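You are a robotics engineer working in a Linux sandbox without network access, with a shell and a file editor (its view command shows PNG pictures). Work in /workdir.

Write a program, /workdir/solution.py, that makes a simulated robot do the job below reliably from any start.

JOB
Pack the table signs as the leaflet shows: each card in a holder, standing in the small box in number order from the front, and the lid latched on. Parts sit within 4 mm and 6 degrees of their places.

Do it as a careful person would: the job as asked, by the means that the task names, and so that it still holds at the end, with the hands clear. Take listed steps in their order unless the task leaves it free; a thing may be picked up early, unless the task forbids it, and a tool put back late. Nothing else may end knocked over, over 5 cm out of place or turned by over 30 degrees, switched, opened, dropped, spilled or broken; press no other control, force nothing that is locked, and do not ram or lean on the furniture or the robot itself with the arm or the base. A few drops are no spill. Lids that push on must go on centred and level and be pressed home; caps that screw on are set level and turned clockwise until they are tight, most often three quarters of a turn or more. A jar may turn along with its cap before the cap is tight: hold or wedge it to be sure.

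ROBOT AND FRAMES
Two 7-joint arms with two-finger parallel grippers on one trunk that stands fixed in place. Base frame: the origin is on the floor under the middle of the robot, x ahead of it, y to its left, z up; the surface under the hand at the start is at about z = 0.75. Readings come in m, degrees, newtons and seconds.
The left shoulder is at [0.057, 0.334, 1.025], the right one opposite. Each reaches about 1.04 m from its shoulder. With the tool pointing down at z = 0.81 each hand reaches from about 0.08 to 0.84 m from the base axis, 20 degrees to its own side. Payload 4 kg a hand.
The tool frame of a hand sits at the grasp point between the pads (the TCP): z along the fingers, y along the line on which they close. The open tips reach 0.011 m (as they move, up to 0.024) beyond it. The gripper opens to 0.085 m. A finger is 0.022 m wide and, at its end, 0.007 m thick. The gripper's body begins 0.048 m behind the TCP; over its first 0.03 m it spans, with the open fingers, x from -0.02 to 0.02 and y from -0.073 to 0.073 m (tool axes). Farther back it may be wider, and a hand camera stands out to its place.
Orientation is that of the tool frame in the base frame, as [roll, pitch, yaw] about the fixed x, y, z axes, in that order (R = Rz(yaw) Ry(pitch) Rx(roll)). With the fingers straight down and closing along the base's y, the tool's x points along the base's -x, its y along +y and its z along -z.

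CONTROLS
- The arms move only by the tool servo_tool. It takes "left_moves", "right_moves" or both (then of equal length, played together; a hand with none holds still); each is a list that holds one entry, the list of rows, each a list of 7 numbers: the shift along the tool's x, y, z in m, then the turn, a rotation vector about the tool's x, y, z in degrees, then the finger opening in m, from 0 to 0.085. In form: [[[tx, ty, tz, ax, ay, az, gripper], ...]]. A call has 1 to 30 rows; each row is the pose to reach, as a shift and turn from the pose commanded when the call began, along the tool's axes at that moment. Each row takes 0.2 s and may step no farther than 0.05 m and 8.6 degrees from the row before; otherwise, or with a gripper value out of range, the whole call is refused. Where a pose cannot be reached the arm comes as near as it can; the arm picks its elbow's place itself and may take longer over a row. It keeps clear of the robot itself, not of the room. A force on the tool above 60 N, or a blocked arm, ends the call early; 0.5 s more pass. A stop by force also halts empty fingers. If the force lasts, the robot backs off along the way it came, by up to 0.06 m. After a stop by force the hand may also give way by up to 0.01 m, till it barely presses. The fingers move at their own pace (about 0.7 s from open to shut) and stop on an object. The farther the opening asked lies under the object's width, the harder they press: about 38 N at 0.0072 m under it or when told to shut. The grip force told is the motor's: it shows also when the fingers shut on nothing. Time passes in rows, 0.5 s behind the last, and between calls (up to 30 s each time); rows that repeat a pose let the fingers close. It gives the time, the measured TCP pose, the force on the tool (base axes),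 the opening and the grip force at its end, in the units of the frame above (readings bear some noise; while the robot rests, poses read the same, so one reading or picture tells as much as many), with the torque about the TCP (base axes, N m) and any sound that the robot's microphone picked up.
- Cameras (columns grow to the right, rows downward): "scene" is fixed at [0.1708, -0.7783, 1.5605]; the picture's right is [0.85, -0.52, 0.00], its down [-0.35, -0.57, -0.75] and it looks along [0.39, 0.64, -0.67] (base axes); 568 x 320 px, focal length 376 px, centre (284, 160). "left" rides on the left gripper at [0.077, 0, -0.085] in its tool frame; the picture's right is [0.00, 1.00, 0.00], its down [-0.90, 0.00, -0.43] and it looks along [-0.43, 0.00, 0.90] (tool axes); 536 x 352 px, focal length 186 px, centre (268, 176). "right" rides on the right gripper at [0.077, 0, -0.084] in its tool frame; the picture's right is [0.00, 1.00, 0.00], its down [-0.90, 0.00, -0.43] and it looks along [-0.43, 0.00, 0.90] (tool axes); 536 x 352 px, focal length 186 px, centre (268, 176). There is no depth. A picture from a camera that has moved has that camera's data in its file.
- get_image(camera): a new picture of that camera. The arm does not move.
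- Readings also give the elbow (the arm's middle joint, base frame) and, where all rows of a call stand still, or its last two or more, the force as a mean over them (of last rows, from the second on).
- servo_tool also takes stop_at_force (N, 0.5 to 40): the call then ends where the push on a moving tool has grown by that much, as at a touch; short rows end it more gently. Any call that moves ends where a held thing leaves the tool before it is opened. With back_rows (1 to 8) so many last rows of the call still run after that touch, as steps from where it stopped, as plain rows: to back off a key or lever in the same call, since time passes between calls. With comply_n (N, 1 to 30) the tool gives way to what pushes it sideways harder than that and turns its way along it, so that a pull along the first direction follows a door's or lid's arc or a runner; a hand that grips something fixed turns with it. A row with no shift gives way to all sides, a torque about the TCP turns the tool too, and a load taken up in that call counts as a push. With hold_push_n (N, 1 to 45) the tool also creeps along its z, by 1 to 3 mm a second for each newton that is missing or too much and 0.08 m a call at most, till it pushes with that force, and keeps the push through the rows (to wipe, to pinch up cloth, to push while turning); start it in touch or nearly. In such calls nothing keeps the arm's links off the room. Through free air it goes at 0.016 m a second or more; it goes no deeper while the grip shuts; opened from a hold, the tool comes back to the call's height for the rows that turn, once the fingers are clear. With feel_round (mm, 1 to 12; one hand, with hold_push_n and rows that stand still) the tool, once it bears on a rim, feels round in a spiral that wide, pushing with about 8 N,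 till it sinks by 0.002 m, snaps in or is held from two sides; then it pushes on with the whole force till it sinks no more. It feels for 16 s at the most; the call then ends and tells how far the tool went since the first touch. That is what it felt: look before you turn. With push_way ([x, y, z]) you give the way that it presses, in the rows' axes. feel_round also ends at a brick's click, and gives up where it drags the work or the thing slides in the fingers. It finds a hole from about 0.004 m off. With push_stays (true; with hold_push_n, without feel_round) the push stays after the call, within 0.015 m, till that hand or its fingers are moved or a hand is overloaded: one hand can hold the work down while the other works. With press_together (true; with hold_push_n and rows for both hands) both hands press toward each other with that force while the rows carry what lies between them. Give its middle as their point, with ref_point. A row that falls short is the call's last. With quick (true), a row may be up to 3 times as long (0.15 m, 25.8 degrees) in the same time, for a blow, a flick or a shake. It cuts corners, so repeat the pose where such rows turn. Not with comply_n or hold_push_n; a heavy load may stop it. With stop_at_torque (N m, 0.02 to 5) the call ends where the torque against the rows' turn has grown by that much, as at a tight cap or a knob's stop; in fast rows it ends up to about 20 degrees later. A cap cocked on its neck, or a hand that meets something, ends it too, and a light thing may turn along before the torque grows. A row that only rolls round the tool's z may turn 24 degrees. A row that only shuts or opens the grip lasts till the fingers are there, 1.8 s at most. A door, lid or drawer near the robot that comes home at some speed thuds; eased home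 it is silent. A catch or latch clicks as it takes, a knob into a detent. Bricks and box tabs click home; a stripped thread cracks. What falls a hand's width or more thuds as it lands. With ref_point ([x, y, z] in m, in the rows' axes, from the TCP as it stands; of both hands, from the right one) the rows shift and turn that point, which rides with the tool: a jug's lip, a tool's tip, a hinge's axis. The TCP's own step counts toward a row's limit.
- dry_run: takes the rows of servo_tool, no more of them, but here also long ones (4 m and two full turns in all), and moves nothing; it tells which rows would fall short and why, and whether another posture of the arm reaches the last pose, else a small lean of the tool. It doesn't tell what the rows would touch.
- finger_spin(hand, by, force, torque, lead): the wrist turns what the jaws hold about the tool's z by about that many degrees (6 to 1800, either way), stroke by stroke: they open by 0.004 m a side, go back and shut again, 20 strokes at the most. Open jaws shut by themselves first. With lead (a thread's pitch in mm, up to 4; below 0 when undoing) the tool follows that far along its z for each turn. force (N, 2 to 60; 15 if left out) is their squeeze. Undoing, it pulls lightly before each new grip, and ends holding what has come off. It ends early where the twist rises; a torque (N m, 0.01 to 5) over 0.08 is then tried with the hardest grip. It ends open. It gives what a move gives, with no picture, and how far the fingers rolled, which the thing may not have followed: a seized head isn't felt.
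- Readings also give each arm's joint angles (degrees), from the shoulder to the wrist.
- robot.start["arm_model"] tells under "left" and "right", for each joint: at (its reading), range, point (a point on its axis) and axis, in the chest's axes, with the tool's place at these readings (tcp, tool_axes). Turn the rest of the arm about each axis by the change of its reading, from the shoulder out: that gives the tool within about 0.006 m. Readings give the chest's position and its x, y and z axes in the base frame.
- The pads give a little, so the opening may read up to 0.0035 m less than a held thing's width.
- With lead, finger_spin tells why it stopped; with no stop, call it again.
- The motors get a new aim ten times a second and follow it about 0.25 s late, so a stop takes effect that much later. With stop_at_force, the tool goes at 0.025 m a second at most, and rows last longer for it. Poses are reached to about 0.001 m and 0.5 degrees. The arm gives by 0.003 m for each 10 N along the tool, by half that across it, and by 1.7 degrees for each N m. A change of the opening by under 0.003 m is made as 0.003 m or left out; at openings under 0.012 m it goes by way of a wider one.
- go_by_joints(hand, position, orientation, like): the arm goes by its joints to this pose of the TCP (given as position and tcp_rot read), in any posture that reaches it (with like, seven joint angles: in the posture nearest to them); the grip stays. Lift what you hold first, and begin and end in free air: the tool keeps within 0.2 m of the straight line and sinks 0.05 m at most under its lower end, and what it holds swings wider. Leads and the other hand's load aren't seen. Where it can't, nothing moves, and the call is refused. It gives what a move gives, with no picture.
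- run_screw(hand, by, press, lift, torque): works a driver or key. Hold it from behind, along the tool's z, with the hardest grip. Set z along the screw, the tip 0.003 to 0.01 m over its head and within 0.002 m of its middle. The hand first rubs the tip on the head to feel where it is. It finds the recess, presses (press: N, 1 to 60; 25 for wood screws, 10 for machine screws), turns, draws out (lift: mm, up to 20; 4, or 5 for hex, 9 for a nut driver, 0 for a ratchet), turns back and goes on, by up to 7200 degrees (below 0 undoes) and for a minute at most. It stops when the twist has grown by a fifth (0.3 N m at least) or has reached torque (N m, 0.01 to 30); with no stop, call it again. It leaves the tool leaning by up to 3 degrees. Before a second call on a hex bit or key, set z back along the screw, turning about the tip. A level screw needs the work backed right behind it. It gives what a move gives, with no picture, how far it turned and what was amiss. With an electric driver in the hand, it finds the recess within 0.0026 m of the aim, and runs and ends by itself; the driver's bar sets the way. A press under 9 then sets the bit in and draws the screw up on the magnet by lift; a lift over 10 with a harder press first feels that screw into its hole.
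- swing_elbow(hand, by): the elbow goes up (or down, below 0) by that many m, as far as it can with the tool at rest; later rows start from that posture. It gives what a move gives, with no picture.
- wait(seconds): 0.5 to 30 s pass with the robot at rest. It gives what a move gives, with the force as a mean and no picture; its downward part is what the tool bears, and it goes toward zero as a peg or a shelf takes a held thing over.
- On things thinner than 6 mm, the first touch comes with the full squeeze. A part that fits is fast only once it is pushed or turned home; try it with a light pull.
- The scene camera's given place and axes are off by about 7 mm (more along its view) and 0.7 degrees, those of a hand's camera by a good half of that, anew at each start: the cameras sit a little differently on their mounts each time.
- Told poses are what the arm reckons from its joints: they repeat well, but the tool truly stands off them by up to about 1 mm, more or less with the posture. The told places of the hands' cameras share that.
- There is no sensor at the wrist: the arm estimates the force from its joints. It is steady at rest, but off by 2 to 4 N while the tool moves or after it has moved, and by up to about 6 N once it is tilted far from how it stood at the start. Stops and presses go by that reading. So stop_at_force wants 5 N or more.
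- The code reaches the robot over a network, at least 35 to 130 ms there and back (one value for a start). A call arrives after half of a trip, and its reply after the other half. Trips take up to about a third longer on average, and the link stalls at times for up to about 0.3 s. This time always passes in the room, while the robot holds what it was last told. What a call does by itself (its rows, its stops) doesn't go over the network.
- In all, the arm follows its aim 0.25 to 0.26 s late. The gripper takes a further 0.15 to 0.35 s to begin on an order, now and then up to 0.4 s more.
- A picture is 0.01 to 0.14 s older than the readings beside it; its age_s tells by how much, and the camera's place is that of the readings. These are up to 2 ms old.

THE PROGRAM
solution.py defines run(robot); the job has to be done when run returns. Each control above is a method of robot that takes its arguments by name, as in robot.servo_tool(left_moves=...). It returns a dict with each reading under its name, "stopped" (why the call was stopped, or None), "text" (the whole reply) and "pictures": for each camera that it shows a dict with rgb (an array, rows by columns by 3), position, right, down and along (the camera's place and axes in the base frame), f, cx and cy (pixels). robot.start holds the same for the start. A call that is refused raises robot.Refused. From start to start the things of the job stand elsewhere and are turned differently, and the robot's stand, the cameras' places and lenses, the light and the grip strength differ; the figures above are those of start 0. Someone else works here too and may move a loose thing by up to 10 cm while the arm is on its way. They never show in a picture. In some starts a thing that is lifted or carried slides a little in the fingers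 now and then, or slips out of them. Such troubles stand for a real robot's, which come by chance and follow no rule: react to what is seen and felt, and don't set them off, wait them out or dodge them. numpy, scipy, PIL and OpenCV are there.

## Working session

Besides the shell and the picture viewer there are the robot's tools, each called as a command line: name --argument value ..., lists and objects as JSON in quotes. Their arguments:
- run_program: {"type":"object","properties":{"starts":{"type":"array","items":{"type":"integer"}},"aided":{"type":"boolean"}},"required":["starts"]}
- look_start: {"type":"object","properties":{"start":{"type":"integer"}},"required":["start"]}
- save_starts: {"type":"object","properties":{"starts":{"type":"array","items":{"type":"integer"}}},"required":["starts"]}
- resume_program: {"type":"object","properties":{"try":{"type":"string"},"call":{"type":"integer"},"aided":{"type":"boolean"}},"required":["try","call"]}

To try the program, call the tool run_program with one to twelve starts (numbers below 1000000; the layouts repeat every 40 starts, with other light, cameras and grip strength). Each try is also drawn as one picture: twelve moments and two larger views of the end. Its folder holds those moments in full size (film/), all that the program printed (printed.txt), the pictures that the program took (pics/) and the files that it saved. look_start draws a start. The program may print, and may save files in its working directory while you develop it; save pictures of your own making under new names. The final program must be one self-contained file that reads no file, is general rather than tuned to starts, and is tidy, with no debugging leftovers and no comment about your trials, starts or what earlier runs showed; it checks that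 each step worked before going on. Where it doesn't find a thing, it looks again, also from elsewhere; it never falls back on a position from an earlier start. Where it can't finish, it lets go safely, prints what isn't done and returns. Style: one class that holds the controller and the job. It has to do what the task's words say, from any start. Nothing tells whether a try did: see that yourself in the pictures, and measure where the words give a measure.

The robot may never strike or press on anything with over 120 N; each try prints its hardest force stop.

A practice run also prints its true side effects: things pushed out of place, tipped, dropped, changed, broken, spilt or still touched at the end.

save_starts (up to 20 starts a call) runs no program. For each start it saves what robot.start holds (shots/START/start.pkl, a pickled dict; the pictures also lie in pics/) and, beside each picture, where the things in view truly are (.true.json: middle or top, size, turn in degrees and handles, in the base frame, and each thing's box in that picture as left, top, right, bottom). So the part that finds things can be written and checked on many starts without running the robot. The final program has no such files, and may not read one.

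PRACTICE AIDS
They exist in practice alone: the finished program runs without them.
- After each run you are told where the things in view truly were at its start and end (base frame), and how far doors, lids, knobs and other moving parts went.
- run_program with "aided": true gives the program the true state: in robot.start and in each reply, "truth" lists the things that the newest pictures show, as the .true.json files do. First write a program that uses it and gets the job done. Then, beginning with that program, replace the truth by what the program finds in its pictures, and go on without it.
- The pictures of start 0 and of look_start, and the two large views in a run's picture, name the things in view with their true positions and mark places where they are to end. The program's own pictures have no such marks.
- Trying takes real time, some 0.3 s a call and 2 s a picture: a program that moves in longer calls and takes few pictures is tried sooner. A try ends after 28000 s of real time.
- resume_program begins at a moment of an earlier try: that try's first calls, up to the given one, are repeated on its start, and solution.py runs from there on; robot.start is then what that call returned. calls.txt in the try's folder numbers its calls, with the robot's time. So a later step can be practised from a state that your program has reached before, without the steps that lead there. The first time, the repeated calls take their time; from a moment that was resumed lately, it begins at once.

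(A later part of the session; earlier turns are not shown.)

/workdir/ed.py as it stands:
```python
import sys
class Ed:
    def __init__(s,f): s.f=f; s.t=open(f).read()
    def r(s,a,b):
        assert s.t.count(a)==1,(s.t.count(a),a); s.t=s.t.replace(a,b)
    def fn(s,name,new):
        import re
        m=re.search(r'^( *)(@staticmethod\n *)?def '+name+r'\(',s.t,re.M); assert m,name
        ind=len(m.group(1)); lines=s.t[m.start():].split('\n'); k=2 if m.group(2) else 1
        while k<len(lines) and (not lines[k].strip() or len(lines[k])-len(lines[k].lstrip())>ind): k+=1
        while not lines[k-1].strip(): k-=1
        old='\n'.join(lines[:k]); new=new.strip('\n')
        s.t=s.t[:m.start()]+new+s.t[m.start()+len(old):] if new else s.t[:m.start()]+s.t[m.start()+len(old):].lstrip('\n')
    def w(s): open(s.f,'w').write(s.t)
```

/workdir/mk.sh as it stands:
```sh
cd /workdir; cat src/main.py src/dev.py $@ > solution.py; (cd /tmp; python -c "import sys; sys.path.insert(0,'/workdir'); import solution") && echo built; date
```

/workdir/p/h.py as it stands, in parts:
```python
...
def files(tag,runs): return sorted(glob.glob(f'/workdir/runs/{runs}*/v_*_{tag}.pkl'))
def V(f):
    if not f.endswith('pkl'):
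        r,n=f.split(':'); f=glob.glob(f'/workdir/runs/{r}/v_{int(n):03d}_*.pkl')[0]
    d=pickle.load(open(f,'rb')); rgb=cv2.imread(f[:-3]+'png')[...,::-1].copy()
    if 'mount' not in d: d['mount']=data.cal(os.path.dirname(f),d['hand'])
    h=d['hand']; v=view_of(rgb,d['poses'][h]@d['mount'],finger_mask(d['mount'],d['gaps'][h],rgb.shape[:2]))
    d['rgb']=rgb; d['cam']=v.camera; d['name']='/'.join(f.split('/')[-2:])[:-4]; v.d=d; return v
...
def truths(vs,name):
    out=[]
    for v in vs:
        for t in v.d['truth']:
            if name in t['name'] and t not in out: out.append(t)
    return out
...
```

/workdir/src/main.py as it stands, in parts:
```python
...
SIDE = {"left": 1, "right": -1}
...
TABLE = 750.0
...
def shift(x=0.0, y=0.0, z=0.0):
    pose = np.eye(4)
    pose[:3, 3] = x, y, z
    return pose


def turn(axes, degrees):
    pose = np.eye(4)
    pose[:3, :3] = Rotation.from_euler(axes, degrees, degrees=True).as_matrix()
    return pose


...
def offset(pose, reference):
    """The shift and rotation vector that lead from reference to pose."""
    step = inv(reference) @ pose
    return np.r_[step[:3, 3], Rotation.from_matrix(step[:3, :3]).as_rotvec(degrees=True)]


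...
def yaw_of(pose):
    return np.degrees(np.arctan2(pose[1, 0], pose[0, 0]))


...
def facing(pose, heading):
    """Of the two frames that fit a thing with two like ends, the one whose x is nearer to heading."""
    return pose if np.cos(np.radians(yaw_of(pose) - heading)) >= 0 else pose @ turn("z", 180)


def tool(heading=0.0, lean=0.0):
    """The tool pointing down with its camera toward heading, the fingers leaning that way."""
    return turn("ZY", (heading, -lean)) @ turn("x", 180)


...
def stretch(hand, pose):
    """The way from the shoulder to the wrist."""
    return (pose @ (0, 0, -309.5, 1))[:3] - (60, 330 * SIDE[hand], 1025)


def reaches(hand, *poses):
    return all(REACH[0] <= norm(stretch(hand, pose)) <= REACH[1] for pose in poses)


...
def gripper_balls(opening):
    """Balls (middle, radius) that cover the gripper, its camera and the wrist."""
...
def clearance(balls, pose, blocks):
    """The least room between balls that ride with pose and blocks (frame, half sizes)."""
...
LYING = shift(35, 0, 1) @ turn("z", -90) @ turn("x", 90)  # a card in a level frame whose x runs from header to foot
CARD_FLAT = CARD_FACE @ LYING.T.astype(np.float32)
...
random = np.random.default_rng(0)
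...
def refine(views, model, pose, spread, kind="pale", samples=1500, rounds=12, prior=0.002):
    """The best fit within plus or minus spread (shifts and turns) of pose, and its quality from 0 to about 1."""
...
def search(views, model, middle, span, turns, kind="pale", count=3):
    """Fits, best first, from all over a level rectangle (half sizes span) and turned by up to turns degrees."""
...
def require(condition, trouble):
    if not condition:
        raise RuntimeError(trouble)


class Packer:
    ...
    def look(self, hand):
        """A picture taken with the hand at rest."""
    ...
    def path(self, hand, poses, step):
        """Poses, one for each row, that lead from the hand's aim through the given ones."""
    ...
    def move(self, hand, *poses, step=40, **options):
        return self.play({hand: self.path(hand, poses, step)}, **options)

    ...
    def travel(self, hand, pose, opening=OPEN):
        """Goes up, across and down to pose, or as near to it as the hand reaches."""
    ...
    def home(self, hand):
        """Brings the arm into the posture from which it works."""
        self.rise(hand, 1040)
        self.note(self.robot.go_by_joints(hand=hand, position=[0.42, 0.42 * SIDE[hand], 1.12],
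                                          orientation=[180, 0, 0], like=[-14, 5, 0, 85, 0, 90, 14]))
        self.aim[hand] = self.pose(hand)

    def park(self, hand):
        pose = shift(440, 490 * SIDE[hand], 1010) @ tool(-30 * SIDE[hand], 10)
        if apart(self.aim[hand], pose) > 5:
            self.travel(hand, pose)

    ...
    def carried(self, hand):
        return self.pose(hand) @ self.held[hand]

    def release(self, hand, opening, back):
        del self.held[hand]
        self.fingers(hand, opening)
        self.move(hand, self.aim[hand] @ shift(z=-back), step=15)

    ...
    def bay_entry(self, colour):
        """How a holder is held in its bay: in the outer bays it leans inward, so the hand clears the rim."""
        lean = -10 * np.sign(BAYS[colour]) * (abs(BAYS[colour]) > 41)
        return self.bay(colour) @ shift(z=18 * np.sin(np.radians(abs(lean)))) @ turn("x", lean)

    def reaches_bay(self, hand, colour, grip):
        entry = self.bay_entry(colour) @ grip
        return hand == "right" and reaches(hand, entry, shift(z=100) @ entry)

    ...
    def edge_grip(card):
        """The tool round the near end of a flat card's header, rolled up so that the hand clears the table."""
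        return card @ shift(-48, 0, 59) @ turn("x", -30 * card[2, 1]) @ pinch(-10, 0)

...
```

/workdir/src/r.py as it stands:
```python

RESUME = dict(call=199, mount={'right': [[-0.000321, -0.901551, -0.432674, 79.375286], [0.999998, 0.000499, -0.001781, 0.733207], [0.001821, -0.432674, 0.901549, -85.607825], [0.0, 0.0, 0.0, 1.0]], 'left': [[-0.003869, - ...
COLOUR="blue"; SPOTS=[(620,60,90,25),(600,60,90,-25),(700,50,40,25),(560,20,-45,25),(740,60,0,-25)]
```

```bash
cd /workdir; cat > p/e2.py <<'E'
from h import *
import time
for f in files('see_flat','043'):
    v=V(f); t=truths([v],'blue')[0]; c=np.multiply(t['centre'],1000)
    flat,q=search([v],CARD_FLAT,shift(*c[:2],TABLE)@shift(17,-9),(80,80),180,'blue')[0]
    f2,q2=refine([v],CARD_FLAT,flat,(3,60,0,0,0,2),'blue',samples=2000)
    print(v.d['name'][-14:],c[:2],flat[:2,3]-c[:2],round(q,2),f2[:2,3]-c[:2],round(q2,2))
E
cd p; python e2.py | awk 'NR%2==0 || /[0-9][0-9]\.[0-9] .*\[.*\[/' | head -40
cd ..; cat > src/x5.py <<'E'
class X(Dev):
    def run(self):
        for h in SIDE: self.home(h)
        for h in SIDE: self.park(h)
        first = True
        for hand in SIDE:
            for e in (350, 400, 450, 550):
                out = []
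                for y in (-30, 45, 120, 210):
                    for skew in (-15, 0, 15):
                        goal = shift(e + 15, y, TABLE) @ turn("z", skew - 90 * SIDE[hand])
                        around = self.edge_grip(facing(goal @ LYING, 0))
                        pre = around @ shift(z=-45)
                        if not reaches(hand, around, pre): out.append("  -"); continue
                        poses = self.path(hand, [shift(z=925 - pre[2, 3]) @ pre, pre, around], 45)
                        poses = poses[::-1][:30][::-1]
                        steps = np.array([offset(p, self.aim[hand]) for p in poses])
                        rows = np.c_[steps[:, :3] / 1000, steps[:, 3:], np.full(len(steps), 0.034)]
                        text = self.robot.dry_run(**{hand + "_moves": [rows.tolist()]})["text"]
                        bad = "short" in text and "no row" not in text.lower()
                        if first or (bad and skew == 0 and y == 45): print(text[:420]); first = False
                        out.append(("%3d" % norm(stretch(hand, around))) + "x" * bad)
                print(hand, e, out)
E
sh mk.sh src/r.py src/x5.py
```

```text
v_006_see_flat [484.  51.] [-0.2 -1. ] 0.91 [ 0.1 -1.1] 0.91
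v_008_see_flat [464.  48.] [-6.1 -0.4] 0.75 [-1.  -1.4] 0.88
v_015_see_flat [608.  42.] [ 0.7 -0.8] 0.94 [ 0.7 -0.8] 0.94
v_017_see_flat [609.  32.] [ 0.1 -0.4] 0.94 [ 0.1 -0.4] 0.94
v_019_see_flat [457.  47.] [-0.1 -0.5] 0.87 [-0.1 -0.5] 0.87
v_021_see_flat [470.  45.] [ 0.2 -0.5] 0.88 [ 0.2 -0.5] 0.88
v_028_see_flat [617.  69.] [  1.2 -26.1] 0.64 [ 0.3 -0.6] 0.93
v_030_see_flat [619.  65.] [-0.  -0.8] 0.93 [-0.  -0.8] 0.93
v_032_see_flat [471.  46.] [-0.5 -0.4] 0.89 [-0.5 -0.4] 0.89
v_039_see_flat [623.  84.] [ 0.3 -1.2] 0.92 [ 0.3 -1.2] 0.92
v_041_see_flat [613.  46.] [-0.4 -1.1] 0.94 [-0.4 -1.1] 0.94
v_043_see_flat [473.  47.] [-1.  -1.7] 0.88 [-0.9 -1.7] 0.88
v_045_see_flat [463.  48.] [ 0.3 -0.9] 0.9 [ 0.3 -0.9] 0.9
v_047_see_flat [469.  47.] [-12.1  -0.8] 0.7 [-0.1 -1.3] 0.88
v_057_see_flat [469.  47.] [-12.2  -0.8] 0.7 [-0.4 -1.4] 0.89
v_064_see_flat [599.  34.] [ 0.2 -1.2] 0.93 [ 0.2 -1.2] 0.93
v_066_see_flat [476.  41.] [-0.3 -1.2] 0.89 [ 0.3 -1.3] 0.89
v_073_see_flat [643.  13.] [ 0.7 -0.5] 0.93 [ 0.7 -0.5] 0.93
v_075_see_flat [469.  41.] [-0.3 -0.8] 0.89 [-0.3 -0.8] 0.89
built
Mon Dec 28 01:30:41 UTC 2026
```

resume_program --try "035_start87" --call 199 --aided true

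```text
start 87: the program ran to its end; ended at 322 s after 75 calls; force stops 0; side effects: none; picture: runs/044_start87/film.png
truly, at the start (base frame, m): small clear box middle [0.609, -0.194, 0.797], turned -81.0 degrees; lid with the black handle middle [0.636, -0.47, 0.769], turned -72.0 degrees; acrylic sign holder middle [0.516, 0.041, 0.781], turned -84.0 degrees; red table card middle [0.663, 0.236, 0.791], turned -7.0 degrees; acrylic sign holder middle [0.598, 0.03, 0.781], turned -88.0 degrees; yellow table card middle [0.656, 0.176, 0.791], turned -7.0 degrees; acrylic sign holder middle [0.68, 0.047, 0.781], turned -86.0 degrees; green table card middle [0.667, 0.266, 0.791], turned -7.0 degrees; acrylic sign holder middle [0.824, -0.002, 0.781], turned -88.0 degrees; blue table card middle [0.659, 0.202, 0.791], turned -7.0 degrees; card rack middle [0.661, 0.219, 0.76], turned -7.0 degrees; marker pack middle [0.565, 0.335, 0.759], turned -3.0 degrees; left latch of the small box middle [0.59, -0.082, 0.81], turned to 158.0 degrees (shut 0.0, open 158.0); red timer middle [0.715, 0.335, 0.759], turned -95.0 degrees; right latch of the small box middle [0.627, -0.306, 0.81], turned to 158.0 degrees (shut 0.0, open 158.0); brown kit box inner wall middle [0.64, 0.431, 0.751], turned to -0.0 degrees (shut 90.0, open 0.0)
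truly, at the end (base frame, m): small clear box middle [0.609, -0.194, 0.797], turned -81.0 degrees; lid with the black handle middle [0.636, -0.47, 0.769], turned -72.0 degrees; acrylic sign holder middle [0.589, -0.197, 0.785], turned -80.0 degrees; red table card middle [0.548, -0.204, 0.793], turned -81.0 degrees; acrylic sign holder middle [0.669, -0.184, 0.785], turned -81.0 degrees; yellow table card middle [0.589, -0.196, 0.793], turned -80.0 degrees; acrylic sign holder middle [0.548, -0.204, 0.785], turned -81.0 degrees; green table card middle [0.629, -0.191, 0.793], turned -81.0 degrees; acrylic sign holder middle [0.629, -0.191, 0.785], turned -81.0 degrees; blue table card middle [0.636, 0.11, 0.751], turned -10.0 degrees; brown kit box left front ear middle [0.517, 0.491, 0.751], turned to -0.0 degrees (shut 90.0, open 0.0); brown kit box left side middle [0.517, 0.613, 0.751], turned to 0.0 degrees (shut 90.0, open 0.0); marker pack middle [0.565, 0.335, 0.759], turned -3.0 degrees; brown kit box front wall middle [0.64, 0.49, 0.751], turned to -0.0 degrees (shut 90.0, open 0.0); brown kit box wall top middle [0.64, 0.46, 0.751], turned to -0.0 degrees (shut 90.0, open 0.0); right latch of the small box middle [0.627, -0.306, 0.81], turned to 157.8 degrees (shut 0.0, open 158.0)
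truly, parts that move: left latch of the small box turns from 0 (shut) to 158 (open) degrees: 158 at the start, 158 to 158 on the way, 158 at the end; right latch of the small box turns from 0 (shut) to 158 (open) degrees: 158 at the start, 157.8 to 158 on the way, 157.8 at the end; brown kit box inner wall turns from 90 (shut) to 0 (open) degrees: -0 at the start, -0 to -0 on the way, -0 at the end; brown kit box left front ear turns from 90 (shut) to 0 (open) degrees: -0 at the start, -0 to -0 on the way, -0 at the end; brown kit box left side turns from 90 (shut) to 0 (open) degrees: 0 at the start, 0 to 0 on the way, 0 at the end; brown kit box wall top turns from 90 (shut) to 0 (open) degrees: -0 at the start, -0 to -0 on the way, -0 at the end; brown kit box front wall turns from 90 (shut) to 0 (open) degrees: -0 at the start, -0 to -0 on the way, -0 at the end
every row is in reach
left 350 ['359', '  -', '  -', '356', '  -', '  -', '368', '  -', '  -', '401', '335', '  -']
left 400 ['406', '331', '  -', '403', '327', '  -', '414', '340', '  -', '444', '375', '  -']
left 450 ['454', '378', '  -', '452', '374', '  -', '461', '385', '309', '488', '417', '342']
left 550 ['551', '473', '403', '549', '470', '396', '557', '479', '402', '579', '505', '427']
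right 350 ['  -', '  -', '355', '  -', '  -', '362', '  -', '  -', '383', '  -', '366', '425']
right 400 ['  -', '326', '403', '  -', '334', '409', '  -', '357', '428', '363', '403', '466']
right 450 ['  -', '374', '451', '  -', '380', '456', '345', '401', '473', '397', '442', '508']
right 550 ['396', '470', '548', '407', '475', '553', '430', '492', '567', '473', '526', '596']
t 318.9 calls 203 pictures 0
```

```bash
cd /workdir; python - <<'E'
from ed import Ed
e=Ed('src/main.py')
e.r('''        flat, quality = search([self.look(hand)], CARD_FLAT, shift(*guess[:2, 3], TABLE), (80, 80), 180, colour)[0]
        require(quality > 0.45, f"the {colour} card is not where it was seen")''','''        views = [self.look(hand)]
        rough, _ = search(views, CARD_FLAT, shift(*guess[:2, 3], TABLE), (80, 80), 180, colour)[0]
        flat, quality = refine(views, CARD_FLAT, rough, (3, 60, 0, 0, 0, 2), colour, samples=3000)
        require(quality > 0.5, f"the {colour} card is not where it was seen")''')
e.r('''                room = clearance(gripper_balls(34), around, blocks)
''','''                room = min(clearance(gripper_balls(34), around @ shift(z=-back), blocks) for back in (0, 45))
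''')
e.r("30 * max(0, 6 - room)","30 * max(0, 10 - room)")
e.w()
E
cat > src/x6.py <<'E'
class X(Dev):
    dropped = ()
    def steps(self): return list(super().steps())[:4]
    def enter_bay(self, hand, colour):
        grip = inv(self.held[hand])
        if colour in self.dropped or not self.reaches_bay(hand, colour, grip): return super().enter_bay(hand, colour)
        self.dropped += (colour,)
        over = shift(z=120) @ self.bay_entry(colour) @ grip
        way = self.path(hand, [shift(z=945 - self.aim[hand][2, 3]) @ self.aim[hand], over, shift(z=-60) @ over], 10)
        rng = np.random.default_rng(int(self.box[0, 3] * 10) + len(self.dropped))
        k = rng.integers(6, len(way))
        self.move(hand, *way[:k + 1:3], way[k])
        at = (inv(self.box) @ self.carried(hand))[:3, 3]
        self.release(hand, 14, 5)
        self.travel(hand, self.box @ shift(-20, 80, 260) @ tool(30, 25))
        self.look(hand)
        ts = [t for t in self.state["truth"] if "holder" in t["name"]]
        print("DROP", colour, at, "call", self.calls, [((inv(self.box) @ np.r_[np.multiply(t["centre"], 1000), 1])[:3].round().tolist(), t["tilt"], round((t["yaw"] - yaw_of(self.box)) % 180 - 90)) for t in ts if t["tilt"] > 2 or abs(t["centre"][2] - .783) > .004])
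        raise RuntimeError("dropped")
ATTEMPTS = 4
E
sh mk.sh src/x6.py
```

```text
built
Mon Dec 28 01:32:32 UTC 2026
```

run_program --starts '[1,2,3,4,5,6]' --aided true

```text
start 1: the program ran to its end; ended at 324 s after 174 calls; force stops 0; side effects: sign holder on the floor; picture: runs/045_start1/film.png
truly, at the start (base frame, m): small clear box middle [0.675, -0.17, 0.797], turned -94.0 degrees; lid with the black handle middle [0.662, -0.463, 0.769], turned 3.0 degrees; acrylic sign holder middle [0.552, 0.058, 0.781], turned -83.0 degrees; red table card middle [0.621, 0.24, 0.791], turned 7.0 degrees; acrylic sign holder middle [0.623, 0.065, 0.781], turned -93.0 degrees; yellow table card middle [0.629, 0.18, 0.791], turned 7.0 degrees; acrylic sign holder middle [0.698, 0.048, 0.781], turned -97.0 degrees; green table card middle [0.617, 0.27, 0.791], turned 7.0 degrees; acrylic sign holder middle [0.846, -0.012, 0.781], turned -95.0 degrees; blue table card middle [0.626, 0.206, 0.791], turned 7.0 degrees; card rack middle [0.623, 0.223, 0.76], turned 7.0 degrees; marker pack middle [0.615, 0.335, 0.759], turned -3.0 degrees; right latch of the small box middle [0.667, -0.284, 0.81], turned to 158.0 degrees (shut 0.0, open 158.0); left latch of the small box middle [0.683, -0.057, 0.81], turned to 158.0 degrees (shut 0.0, open 158.0)
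truly, at the end (base frame, m): small clear box middle [0.675, -0.17, 0.797], turned -94.0 degrees; lid with the black handle middle [0.662, -0.463, 0.769], turned 3.0 degrees; acrylic sign holder middle [0.363, -0.288, 0.011], turned 163.0 degrees; red table card middle [0.621, 0.24, 0.791], turned 7.0 degrees; acrylic sign holder middle [0.614, -0.165, 0.785], turned -95.0 degrees; yellow table card middle [0.629, 0.18, 0.791], turned 7.0 degrees; acrylic sign holder middle [0.736, -0.174, 0.785], turned -94.0 degrees; green table card middle [0.617, 0.27, 0.791], turned 7.0 degrees; acrylic sign holder middle [0.713, -0.135, 0.841], turned -107.0 degrees; blue table card middle [0.626, 0.206, 0.791], turned 7.0 degrees; brown kit box left front ear middle [0.567, 0.491, 0.751], turned to -0.0 degrees (shut 90.0, open 0.0); brown kit box left side middle [0.567, 0.613, 0.751], turned to 0.0 degrees (shut 90.0, open 0.0); marker pack middle [0.615, 0.335, 0.759], turned -3.0 degrees; brown kit box front wall middle [0.69, 0.49, 0.751], turned to -0.0 degrees (shut 90.0, open 0.0); brown kit box wall top middle [0.69, 0.46, 0.751], turned to -0.0 degrees (shut 90.0, open 0.0); brown kit box inner wall middle [0.69, 0.431, 0.751], turned to -0.0 degrees (shut 90.0, open 0.0)
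truly, parts that move: right latch of the small box turns from 0 (shut) to 158 (open) degrees: 158 at the start, 157.9 to 158 on the way, 157.9 at the end; left latch of the small box turns from 0 (shut) to 158 (open) degrees: 158 at the start, 157.9 to 158 on the way, 157.9 at the end; brown kit box left front ear turns from 90 (shut) to 0 (open) degrees: -0 at the start, -0 to -0 on the way, -0 at the end; brown kit box left side turns from 90 (shut) to 0 (open) degrees: 0 at the start, 0 to 0 on the way, 0 at the end; brown kit box inner wall turns from 90 (shut) to 0 (open) degrees: -0 at the start, -0 to -0 on the way, -0 at the end; brown kit box wall top turns from 90 (shut) to 0 (open) degrees: -0 at the start, -0 to -0 on the way, -0 at the end; brown kit box front wall turns from 90 (shut) to 0 (open) degrees: -0 at the start, -0 to -0 on the way, -0 at the end
  thud release call 25
DROP blue [-27.  219.4 130.8] call 28 []
Trouble: dropped.
  (call 28, picture 9)
Trouble: no hand can get at the holder.
  (call 41, picture 15)
  thud release call 84
  thud release call 85
DROP red [-133.4  186.1  131. ] call 87 [([-303.0, -139.0, -739.0], 104, 77)]
Trouble: dropped.
  (call 87, picture 29)
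DROP yellow [ 47.5  77.4 127.5] call 134 [([-303.0, -140.0, -739.0], 104, 77), ([36.0, 37.0, 91.0], 52, -13)]
Trouble: dropped.
  (call 134, picture 43)
Trouble: no holder is to be seen.
  (call 147, picture 49)
Trouble: no holder is to be seen.
  (call 160, picture 55)
Trouble: no holder is to be seen.
Not done: the holder for the yellow card is not in its bay, nor is what comes after that.
t 324.2 calls 174 pictures 61

start 2: the program ran to its end; ended at 219 s after 120 calls; force stops 0; side effects: none; picture: runs/045_start2/film.png
truly, at the start (base frame, m): small clear box middle [0.561, -0.097, 0.797], turned -107.0 degrees; lid with the black handle middle [0.553, -0.414, 0.769], turned -50.0 degrees; acrylic sign holder middle [0.447, 0.132, 0.781], turned -84.0 degrees; red table card middle [0.511, 0.315, 0.791], turned 5.0 degrees; acrylic sign holder middle [0.53, 0.139, 0.781], turned -89.0 degrees; yellow table card middle [0.516, 0.256, 0.791], turned 5.0 degrees; acrylic sign holder middle [0.606, 0.132, 0.781], turned -86.0 degrees; green table card middle [0.508, 0.345, 0.791], turned 5.0 degrees; acrylic sign holder middle [0.752, 0.118, 0.781], turned -86.0 degrees; blue table card middle [0.514, 0.282, 0.791], turned 5.0 degrees; card rack middle [0.512, 0.299, 0.76], turned 5.0 degrees; right latch of the small box middle [0.528, -0.205, 0.81], turned to 158.0 degrees (shut 0.0, open 158.0); marker pack middle [0.515, 0.435, 0.759], turned -3.0 degrees; left latch of the small box middle [0.595, 0.012, 0.81], turned to 158.0 degrees (shut 0.0, open 158.0); red timer middle [0.665, 0.435, 0.759], turned -95.0 degrees; brown kit box inner wall middle [0.59, 0.531, 0.751], turned to -0.0 degrees (shut 90.0, open 0.0)
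truly, at the end (base frame, m): small clear box middle [0.565, -0.099, 0.798], turned -105.0 degrees; lid with the black handle middle [0.553, -0.414, 0.769], turned -50.0 degrees; acrylic sign holder middle [0.447, 0.132, 0.781], turned -84.0 degrees; red table card middle [0.511, 0.315, 0.791], turned 5.0 degrees; acrylic sign holder middle [0.622, -0.115, 0.79], turned -106.0 degrees; yellow table card middle [0.516, 0.256, 0.791], turned 5.0 degrees; acrylic sign holder middle [0.607, 0.136, 0.781], turned -106.0 degrees; green table card middle [0.508, 0.345, 0.791], turned 5.0 degrees; acrylic sign holder middle [0.752, 0.118, 0.781], turned -86.0 degrees; blue table card middle [0.514, 0.282, 0.791], turned 5.0 degrees; marker pack middle [0.515, 0.435, 0.759], turned -3.0 degrees; brown kit box left front ear middle [0.467, 0.591, 0.751], turned to -0.0 degrees (shut 90.0, open 0.0); brown kit box inner wall middle [0.59, 0.531, 0.751], turned to -0.0 degrees (shut 90.0, open 0.0); brown kit box wall top middle [0.59, 0.56, 0.751], turned to -0.0 degrees (shut 90.0, open 0.0); brown kit box front wall middle [0.59, 0.59, 0.751], turned to -0.0 degrees (shut 90.0, open 0.0); card rack middle [0.512, 0.299, 0.76], turned 5.0 degrees
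truly, parts that move: right latch of the small box turns from 0 (shut) to 158 (open) degrees: 158 at the start, 157.8 to 158 on the way, 158 at the end; left latch of the small box turns from 0 (shut) to 158 (open) degrees: 158 at the start, 157.9 to 158 on the way, 157.9 at the end; brown kit box inner wall turns from 90 (shut) to 0 (open) degrees: -0 at the start, -0 to -0 on the way, -0 at the end; brown kit box left front ear turns from 90 (shut) to 0 (open) degrees: -0 at the start, -0 to -0 on the way, -0 at the end; brown kit box wall top turns from 90 (shut) to 0 (open) degrees: -0 at the start, -0 to -0 on the way, -0 at the end; brown kit box front wall turns from 90 (shut) to 0 (open) degrees: -0 at the start, -0 to -0 on the way, -0 at the end
DROP blue [ 49.6  15.4 128.1] call 28 [([62.0, -0.0, 40.0], 21, 0)]
Trouble: dropped.
  (call 28, picture 9)
  high touch seat 61.7 call 54
  (call 64, picture 20)
  high touch seat 61.9 call 90
  (call 100, picture 31)
Trouble: the holder has been moved.
Not done: the holder for the blue card is not in its bay, nor is what comes after that.
t 218.5 calls 120 pictures 39

start 3: the program ran to its end; ended at 293 s after 164 calls; force stops 0; side effects: sign holder on the floor; picture: runs/045_start3/film.png
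truly, at the start (base frame, m): small clear box middle [0.607, -0.134, 0.797], turned -92.0 degrees; lid with the black handle middle [0.646, -0.438, 0.769], turned 175.0 degrees; acrylic sign holder middle [0.513, 0.16, 0.781], turned 91.0 degrees; red table card middle [0.706, 0.272, 0.791], turned -7.0 degrees; acrylic sign holder middle [0.582, 0.077, 0.781], turned -91.0 degrees; yellow table card middle [0.699, 0.212, 0.791], turned -7.0 degrees; acrylic sign holder middle [0.664, 0.096, 0.781], turned -85.0 degrees; green table card middle [0.71, 0.302, 0.791], turned -7.0 degrees; acrylic sign holder middle [0.812, 0.062, 0.781], turned -73.0 degrees; blue table card middle [0.702, 0.238, 0.791], turned -7.0 degrees; marker pack middle [0.565, 0.385, 0.759], turned -3.0 degrees; right latch of the small box middle [0.603, -0.247, 0.81], turned to 158.0 degrees (shut 0.0, open 158.0); card rack middle [0.704, 0.255, 0.76], turned -7.0 degrees; left latch of the small box middle [0.611, -0.02, 0.81], turned to 158.0 degrees (shut 0.0, open 158.0); red timer middle [0.715, 0.385, 0.759], turned -95.0 degrees; brown kit box inner wall middle [0.64, 0.481, 0.751], turned to -0.0 degrees (shut 90.0, open 0.0)
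truly, at the end (base frame, m): small clear box middle [0.607, -0.134, 0.797], turned -92.0 degrees; lid with the black handle middle [0.646, -0.438, 0.769], turned 175.0 degrees; acrylic sign holder middle [0.397, -0.063, 0.011], turned -3.0 degrees; red table card middle [0.706, 0.272, 0.791], turned -7.0 degrees; acrylic sign holder middle [0.542, 0.028, 0.761], turned -84.0 degrees; yellow table card middle [0.699, 0.212, 0.791], turned -7.0 degrees; acrylic sign holder middle [0.668, -0.137, 0.785], turned -92.0 degrees; green table card middle [0.71, 0.302, 0.791], turned -7.0 degrees; acrylic sign holder middle [0.546, -0.131, 0.785], turned -92.0 degrees; blue table card middle [0.702, 0.238, 0.791], turned -7.0 degrees; brown kit box left front ear middle [0.517, 0.541, 0.751], turned to -0.0 degrees (shut 90.0, open 0.0); marker pack middle [0.565, 0.385, 0.759], turned -3.0 degrees; brown kit box left side middle [0.517, 0.663, 0.751], turned to 0.0 degrees (shut 90.0, open 0.0); brown kit box inner wall middle [0.64, 0.481, 0.751], turned to -0.0 degrees (shut 90.0, open 0.0); brown kit box wall top middle [0.64, 0.51, 0.751], turned to -0.0 degrees (shut 90.0, open 0.0); brown kit box front wall middle [0.64, 0.54, 0.751], turned to -0.0 degrees (shut 90.0, open 0.0)
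truly, parts that move: right latch of the small box turns from 0 (shut) to 158 (open) degrees: 158 at the start, 157.9 to 158 on the way, 157.9 at the end; left latch of the small box turns from 0 (shut) to 158 (open) degrees: 158 at the start, 157.9 to 158 on the way, 157.9 at the end; brown kit box inner wall turns from 90 (shut) to 0 (open) degrees: -0 at the start, -0 to -0 on the way, -0 at the end; brown kit box left front ear turns from 90 (shut) to 0 (open) degrees: -0 at the start, -0 to -0 on the way, -0 at the end; brown kit box wall top turns from 90 (shut) to 0 (open) degrees: -0 at the start, -0 to -0 on the way, -0 at the end; brown kit box front wall turns from 90 (shut) to 0 (open) degrees: -0 at the start, -0 to -0 on the way, -0 at the end; brown kit box left side turns from 90 (shut) to 0 (open) degrees: 0 at the start, 0 to 0 on the way, 0 at the end
DROP blue [-12.4 181.3 129.4] call 28 [([-54.0, 203.0, 13.0], 100, 11)]
Trouble: dropped.
  (call 28, picture 9)
Trouble: the holder has been moved.
  (call 63, picture 21)
  thud release call 88
DROP red [-97.9 156.6 130.5] call 90 [([-212.0, 65.0, -739.0], 104, 89), ([-70.0, 161.0, 11.0], 104, 8)]
Trouble: dropped.
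  (call 90, picture 30)
Trouble: no holder is to be seen.
  (call 124, picture 41)
Trouble: no holder is to be seen.
  (call 137, picture 47)
Trouble: no holder is to be seen.
  (call 150, picture 53)
Trouble: no holder is to be seen.
Not done: the holder for the yellow card is not in its bay, nor is what comes after that.
t 292.8 calls 164 pictures 59

start 4: the program ran to its end; ended at 299 s after 173 calls; force stops 0; side effects: none; picture: runs/045_start4/film.png
truly, at the start (base frame, m): small clear box middle [0.528, -0.19, 0.797], turned -93.0 degrees; lid with the black handle middle [0.487, -0.474, 0.769], turned -114.0 degrees; acrylic sign holder middle [0.424, 0.063, 0.781], turned -80.0 degrees; red table card middle [0.566, 0.236, 0.791], turned -10.0 degrees; acrylic sign holder middle [0.491, 0.057, 0.781], turned -89.0 degrees; yellow table card middle [0.556, 0.177, 0.791], turned -10.0 degrees; acrylic sign holder middle [0.561, 0.037, 0.781], turned -94.0 degrees; green table card middle [0.572, 0.266, 0.791], turned -10.0 degrees; acrylic sign holder middle [0.683, 0.02, 0.781], turned -91.0 degrees; blue table card middle [0.56, 0.203, 0.791], turned -10.0 degrees; right latch of the small box middle [0.522, -0.304, 0.81], turned to 158.0 degrees (shut 0.0, open 158.0); left latch of the small box middle [0.533, -0.077, 0.81], turned to 158.0 degrees (shut 0.0, open 158.0); card rack middle [0.563, 0.219, 0.76], turned -10.0 degrees; marker pack middle [0.465, 0.335, 0.759], turned -3.0 degrees; red timer middle [0.615, 0.335, 0.759], turned -95.0 degrees; brown kit box inner wall middle [0.54, 0.431, 0.751], turned to -0.0 degrees (shut 90.0, open 0.0)
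truly, at the end (base frame, m): small clear box middle [0.463, -0.249, 0.797], turned -92.0 degrees; lid with the black handle middle [0.487, -0.474, 0.769], turned -114.0 degrees; acrylic sign holder middle [0.46, -0.215, 0.838], turned -97.0 degrees; red table card middle [0.566, 0.236, 0.791], turned -10.0 degrees; acrylic sign holder middle [0.524, -0.252, 0.785], turned -93.0 degrees; yellow table card middle [0.556, 0.177, 0.791], turned -10.0 degrees; acrylic sign holder middle [0.557, -0.046, 0.761], turned -93.0 degrees; green table card middle [0.572, 0.266, 0.791], turned -10.0 degrees; acrylic sign holder middle [0.402, -0.246, 0.785], turned -92.0 degrees; blue table card middle [0.56, 0.203, 0.791], turned -10.0 degrees; right latch of the small box middle [0.458, -0.363, 0.81], turned to 157.8 degrees (shut 0.0, open 158.0); brown kit box left front ear middle [0.417, 0.491, 0.751], turned to -0.0 degrees (shut 90.0, open 0.0); brown kit box front wall middle [0.54, 0.49, 0.751], turned to -0.0 degrees (shut 90.0, open 0.0); brown kit box wall top middle [0.54, 0.46, 0.751], turned to -0.0 degrees (shut 90.0, open 0.0); brown kit box inner wall middle [0.54, 0.431, 0.751], turned to -0.0 degrees (shut 90.0, open 0.0); brown kit box left side middle [0.417, 0.613, 0.751], turned to 0.0 degrees (shut 90.0, open 0.0)
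truly, parts that move: right latch of the small box turns from 0 (shut) to 158 (open) degrees: 158 at the start, 157.8 to 158 on the way, 157.8 at the end; left latch of the small box turns from 0 (shut) to 158 (open) degrees: 158 at the start, 158 to 158 on the way, 158 at the end; brown kit box inner wall turns from 90 (shut) to 0 (open) degrees: -0 at the start, -0 to -0 on the way, -0 at the end; brown kit box left front ear turns from 90 (shut) to 0 (open) degrees: -0 at the start, -0 to -0 on the way, -0 at the end; brown kit box wall top turns from 90 (shut) to 0 (open) degrees: -0 at the start, -0 to -0 on the way, -0 at the end; brown kit box front wall turns from 90 (shut) to 0 (open) degrees: -0 at the start, -0 to -0 on the way, -0 at the end; brown kit box left side turns from 90 (shut) to 0 (open) degrees: 0 at the start, 0 to 0 on the way, 0 at the end
Trouble: the box is not where it was seen.
  (call 15, picture 6)
DROP blue [ 83.6 212.4  83.5] call 41 [([144.0, 214.0, 10.0], 104, -2)]
Trouble: dropped.
  (call 41, picture 15)
DROP red [ 19.  194.8 128.5] call 87 [([29.0, 202.0, 57.0], 23, -1), ([144.0, 213.0, 10.0], 104, -2)]
Trouble: dropped.
  (call 87, picture 29)
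Trouble: no holder is to be seen.
  (call 120, picture 40)
Trouble: no holder is to be seen.
  (call 133, picture 46)
DROP yellow [ -6.4  58.1 125.4] call 159 [([-4.0, 34.0, 87.0], 46, -5), ([86.0, 206.0, 10.0], 104, -1)]
Trouble: dropped.
  (call 159, picture 55)
Trouble: no holder is to be seen.
Not done: the holder for the yellow card is not in its bay, nor is what comes after that.
t 299.2 calls 173 pictures 61

start 5: the program ran to its end; ended at 309 s after 179 calls; force stops 0; side effects: sign holder is still touched; picture: runs/045_start5/film.png
truly, at the start (base frame, m): small clear box middle [0.559, -0.038, 0.797], turned -91.0 degrees; lid with the black handle middle [0.591, -0.34, 0.769], turned 91.0 degrees; acrylic sign holder middle [0.467, 0.173, 0.781], turned -90.0 degrees; red table card middle [0.638, 0.368, 0.791], turned 9.0 degrees; acrylic sign holder middle [0.535, 0.173, 0.781], turned -95.0 degrees; yellow table card middle [0.648, 0.309, 0.791], turned 9.0 degrees; acrylic sign holder middle [0.614, 0.183, 0.781], turned -88.0 degrees; green table card middle [0.633, 0.398, 0.791], turned 9.0 degrees; acrylic sign holder middle [0.766, 0.141, 0.781], turned -106.0 degrees; blue table card middle [0.644, 0.335, 0.791], turned 9.0 degrees; right latch of the small box middle [0.558, -0.151, 0.81], turned to 158.0 degrees (shut 0.0, open 158.0); left latch of the small box middle [0.56, 0.076, 0.81], turned to 158.0 degrees (shut 0.0, open 158.0); marker pack middle [0.515, 0.485, 0.759], turned -3.0 degrees; card rack middle [0.641, 0.351, 0.76], turned 9.0 degrees; red timer middle [0.665, 0.485, 0.759], turned -95.0 degrees; table sign leaflet middle [0.804, -0.231, 0.895], turned -92.0 degrees
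truly, at the end (base frame, m): small clear box middle [0.524, -0.03, 0.797], turned -104.0 degrees; lid with the black handle middle [0.591, -0.34, 0.769], turned 91.0 degrees; acrylic sign holder middle [0.454, 0.169, 0.781], turned -91.0 degrees; red table card middle [0.638, 0.368, 0.791], turned 9.0 degrees; acrylic sign holder middle [0.584, -0.046, 0.785], turned -105.0 degrees; yellow table card middle [0.648, 0.309, 0.791], turned 9.0 degrees; acrylic sign holder middle [0.463, -0.005, 0.827], turned -70.0 degrees; green table card middle [0.633, 0.398, 0.791], turned 9.0 degrees; acrylic sign holder middle [0.446, -0.487, 0.992], turned -150.0 degrees; blue table card middle [0.644, 0.335, 0.791], turned 9.0 degrees; marker pack middle [0.515, 0.485, 0.759], turned -3.0 degrees; brown kit box left front ear middle [0.467, 0.641, 0.751], turned to -0.0 degrees (shut 90.0, open 0.0); brown kit box inner wall middle [0.59, 0.581, 0.751], turned to -0.0 degrees (shut 90.0, open 0.0); brown kit box wall top middle [0.59, 0.61, 0.751], turned to -0.0 degrees (shut 90.0, open 0.0); brown kit box front wall middle [0.59, 0.64, 0.751], turned to -0.0 degrees (shut 90.0, open 0.0); red timer middle [0.665, 0.485, 0.759], turned -95.0 degrees
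truly, parts that move: right latch of the small box turns from 0 (shut) to 158 (open) degrees: 158 at the start, 157.8 to 158 on the way, 158 at the end; left latch of the small box turns from 0 (shut) to 158 (open) degrees: 158 at the start, 157.8 to 158 on the way, 158 at the end; brown kit box left front ear turns from 90 (shut) to 0 (open) degrees: -0 at the start, -0 to -0 on the way, -0 at the end; brown kit box inner wall turns from 90 (shut) to 0 (open) degrees: -0 at the start, -0 to -0 on the way, -0 at the end; brown kit box wall top turns from 90 (shut) to 0 (open) degrees: -0 at the start, -0 to -0 on the way, -0 at the end; brown kit box front wall turns from 90 (shut) to 0 (open) degrees: -0 at the start, -0 to -0 on the way, -0 at the end
  thud release call 25
DROP blue [-40.6 210.7 130.6] call 28 []
Trouble: dropped.
  (call 28, picture 9)
DROP red [-53.9  59.8 128.1] call 74 [([-69.0, 28.0, 84.0], 55, 4)]
Trouble: dropped.
  (call 74, picture 23)
  high touch seat 92.8 call 100
  (call 110, picture 34)
  high touch seat 93.8 call 136
  (call 146, picture 45)
  high touch seat 84.4 call 173
  MISS put_aside right [ 14.3   3.2 -18.   -0.6   1.6  -0.3] [454.9 159.8 843.6   0.1 -25.   89.4] [ 18.  51. -45.  84.  26.  36.  27.] call 176
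  high touch put_aside 48.6 call 177
Trouble: something lies where the holder was to stand.
Not done: the holder for the red card is not in its bay, nor is what comes after that.
t 309.0 calls 179 pictures 54

start 6: the program ran to its end; ended at 224 s after 134 calls; force stops 0; side effects: none; picture: runs/045_start6/film.png
truly, at the start (base frame, m): small clear box middle [0.572, -0.183, 0.797], turned -90.0 degrees; lid with the black handle middle [0.565, -0.449, 0.769], turned -176.0 degrees; acrylic sign holder middle [0.457, 0.04, 0.781], turned -92.0 degrees; red table card middle [0.704, 0.222, 0.791], turned 16.0 degrees; acrylic sign holder middle [0.538, 0.054, 0.781], turned -83.0 degrees; yellow table card middle [0.721, 0.164, 0.791], turned 16.0 degrees; acrylic sign holder middle [0.623, 0.039, 0.781], turned -85.0 degrees; green table card middle [0.696, 0.251, 0.791], turned 16.0 degrees; acrylic sign holder middle [0.81, -0.001, 0.781], turned -64.0 degrees; blue table card middle [0.714, 0.19, 0.791], turned 16.0 degrees; brown kit box left side middle [0.467, 0.613, 0.751], turned to 0.0 degrees (shut 90.0, open 0.0); brown kit box left back ear middle [0.467, 0.736, 0.751], turned to 0.0 degrees (shut 90.0, open 0.0); brown kit box left front ear middle [0.467, 0.491, 0.751], turned to -0.0 degrees (shut 90.0, open 0.0); brown kit box middle [0.59, 0.613, 0.751], turned 0.0 degrees; right latch of the small box middle [0.572, -0.297, 0.81], turned to 158.0 degrees (shut 0.0, open 158.0); brown kit box back wall middle [0.59, 0.736, 0.751], turned to -0.0 degrees (shut 90.0, open 0.0)
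truly, at the end (base frame, m): small clear box middle [0.567, -0.17, 0.798], turned -99.0 degrees; lid with the black handle middle [0.565, -0.449, 0.769], turned -176.0 degrees; acrylic sign holder middle [0.457, 0.04, 0.781], turned -92.0 degrees; red table card middle [0.704, 0.222, 0.791], turned 16.0 degrees; acrylic sign holder middle [0.637, -0.174, 0.828], turned -109.0 degrees; yellow table card middle [0.721, 0.164, 0.791], turned 16.0 degrees; acrylic sign holder middle [0.516, 0.06, 0.781], turned -98.0 degrees; green table card middle [0.696, 0.251, 0.791], turned 16.0 degrees; acrylic sign holder middle [0.81, -0.001, 0.781], turned -64.0 degrees; blue table card middle [0.714, 0.19, 0.791], turned 16.0 degrees; brown kit box left front ear middle [0.467, 0.491, 0.751], turned to -0.0 degrees (shut 90.0, open 0.0); brown kit box left side middle [0.467, 0.613, 0.751], turned to 0.0 degrees (shut 90.0, open 0.0); brown kit box front wall middle [0.59, 0.49, 0.751], turned to -0.0 degrees (shut 90.0, open 0.0); brown kit box wall top middle [0.59, 0.46, 0.751], turned to -0.0 degrees (shut 90.0, open 0.0); marker pack middle [0.515, 0.335, 0.759], turned -3.0 degrees; brown kit box inner wall middle [0.59, 0.431, 0.751], turned to -0.0 degrees (shut 90.0, open 0.0)
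truly, parts that move: brown kit box left side turns from 90 (shut) to 0 (open) degrees: 0 at the start, 0 to 0 on the way, 0 at the end; brown kit box left back ear turns from 90 (shut) to 0 (open) degrees: 0 at the start, 0 to 0 on the way, 0 at the end; brown kit box left front ear turns from 90 (shut) to 0 (open) degrees: -0 at the start, -0 to -0 on the way, -0 at the end; right latch of the small box turns from 0 (shut) to 158 (open) degrees: 158 at the start, 157.9 to 158 on the way, 158 at the end; brown kit box back wall turns from 90 (shut) to 0 (open) degrees: -0 at the start, -0 to -0 on the way, -0 at the end; left latch of the small box turns from 0 (shut) to 158 (open) degrees: 158 at the start, 158 to 158 on the way, 158 at the end; brown kit box inner wall turns from 90 (shut) to 0 (open) degrees: -0 at the start, -0 to -0 on the way, -0 at the end; brown kit box wall top turns from 90 (shut) to 0 (open) degrees: -0 at the start, -0 to -0 on the way, -0 at the end
DROP blue [ 31.1  61.6 128.1] call 28 [([54.0, 24.0, 85.0], 41, -10)]
Trouble: dropped.
  (call 28, picture 9)
  high touch seat 110.7 call 54
  (call 63, picture 20)
  high touch seat 112.1 call 89
  (call 98, picture 31)
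  high touch seat 111.6 call 124
Not done: the holder for the blue card is not in its bay, nor is what comes after that.
t 224.3 calls 134 pictures 42
```

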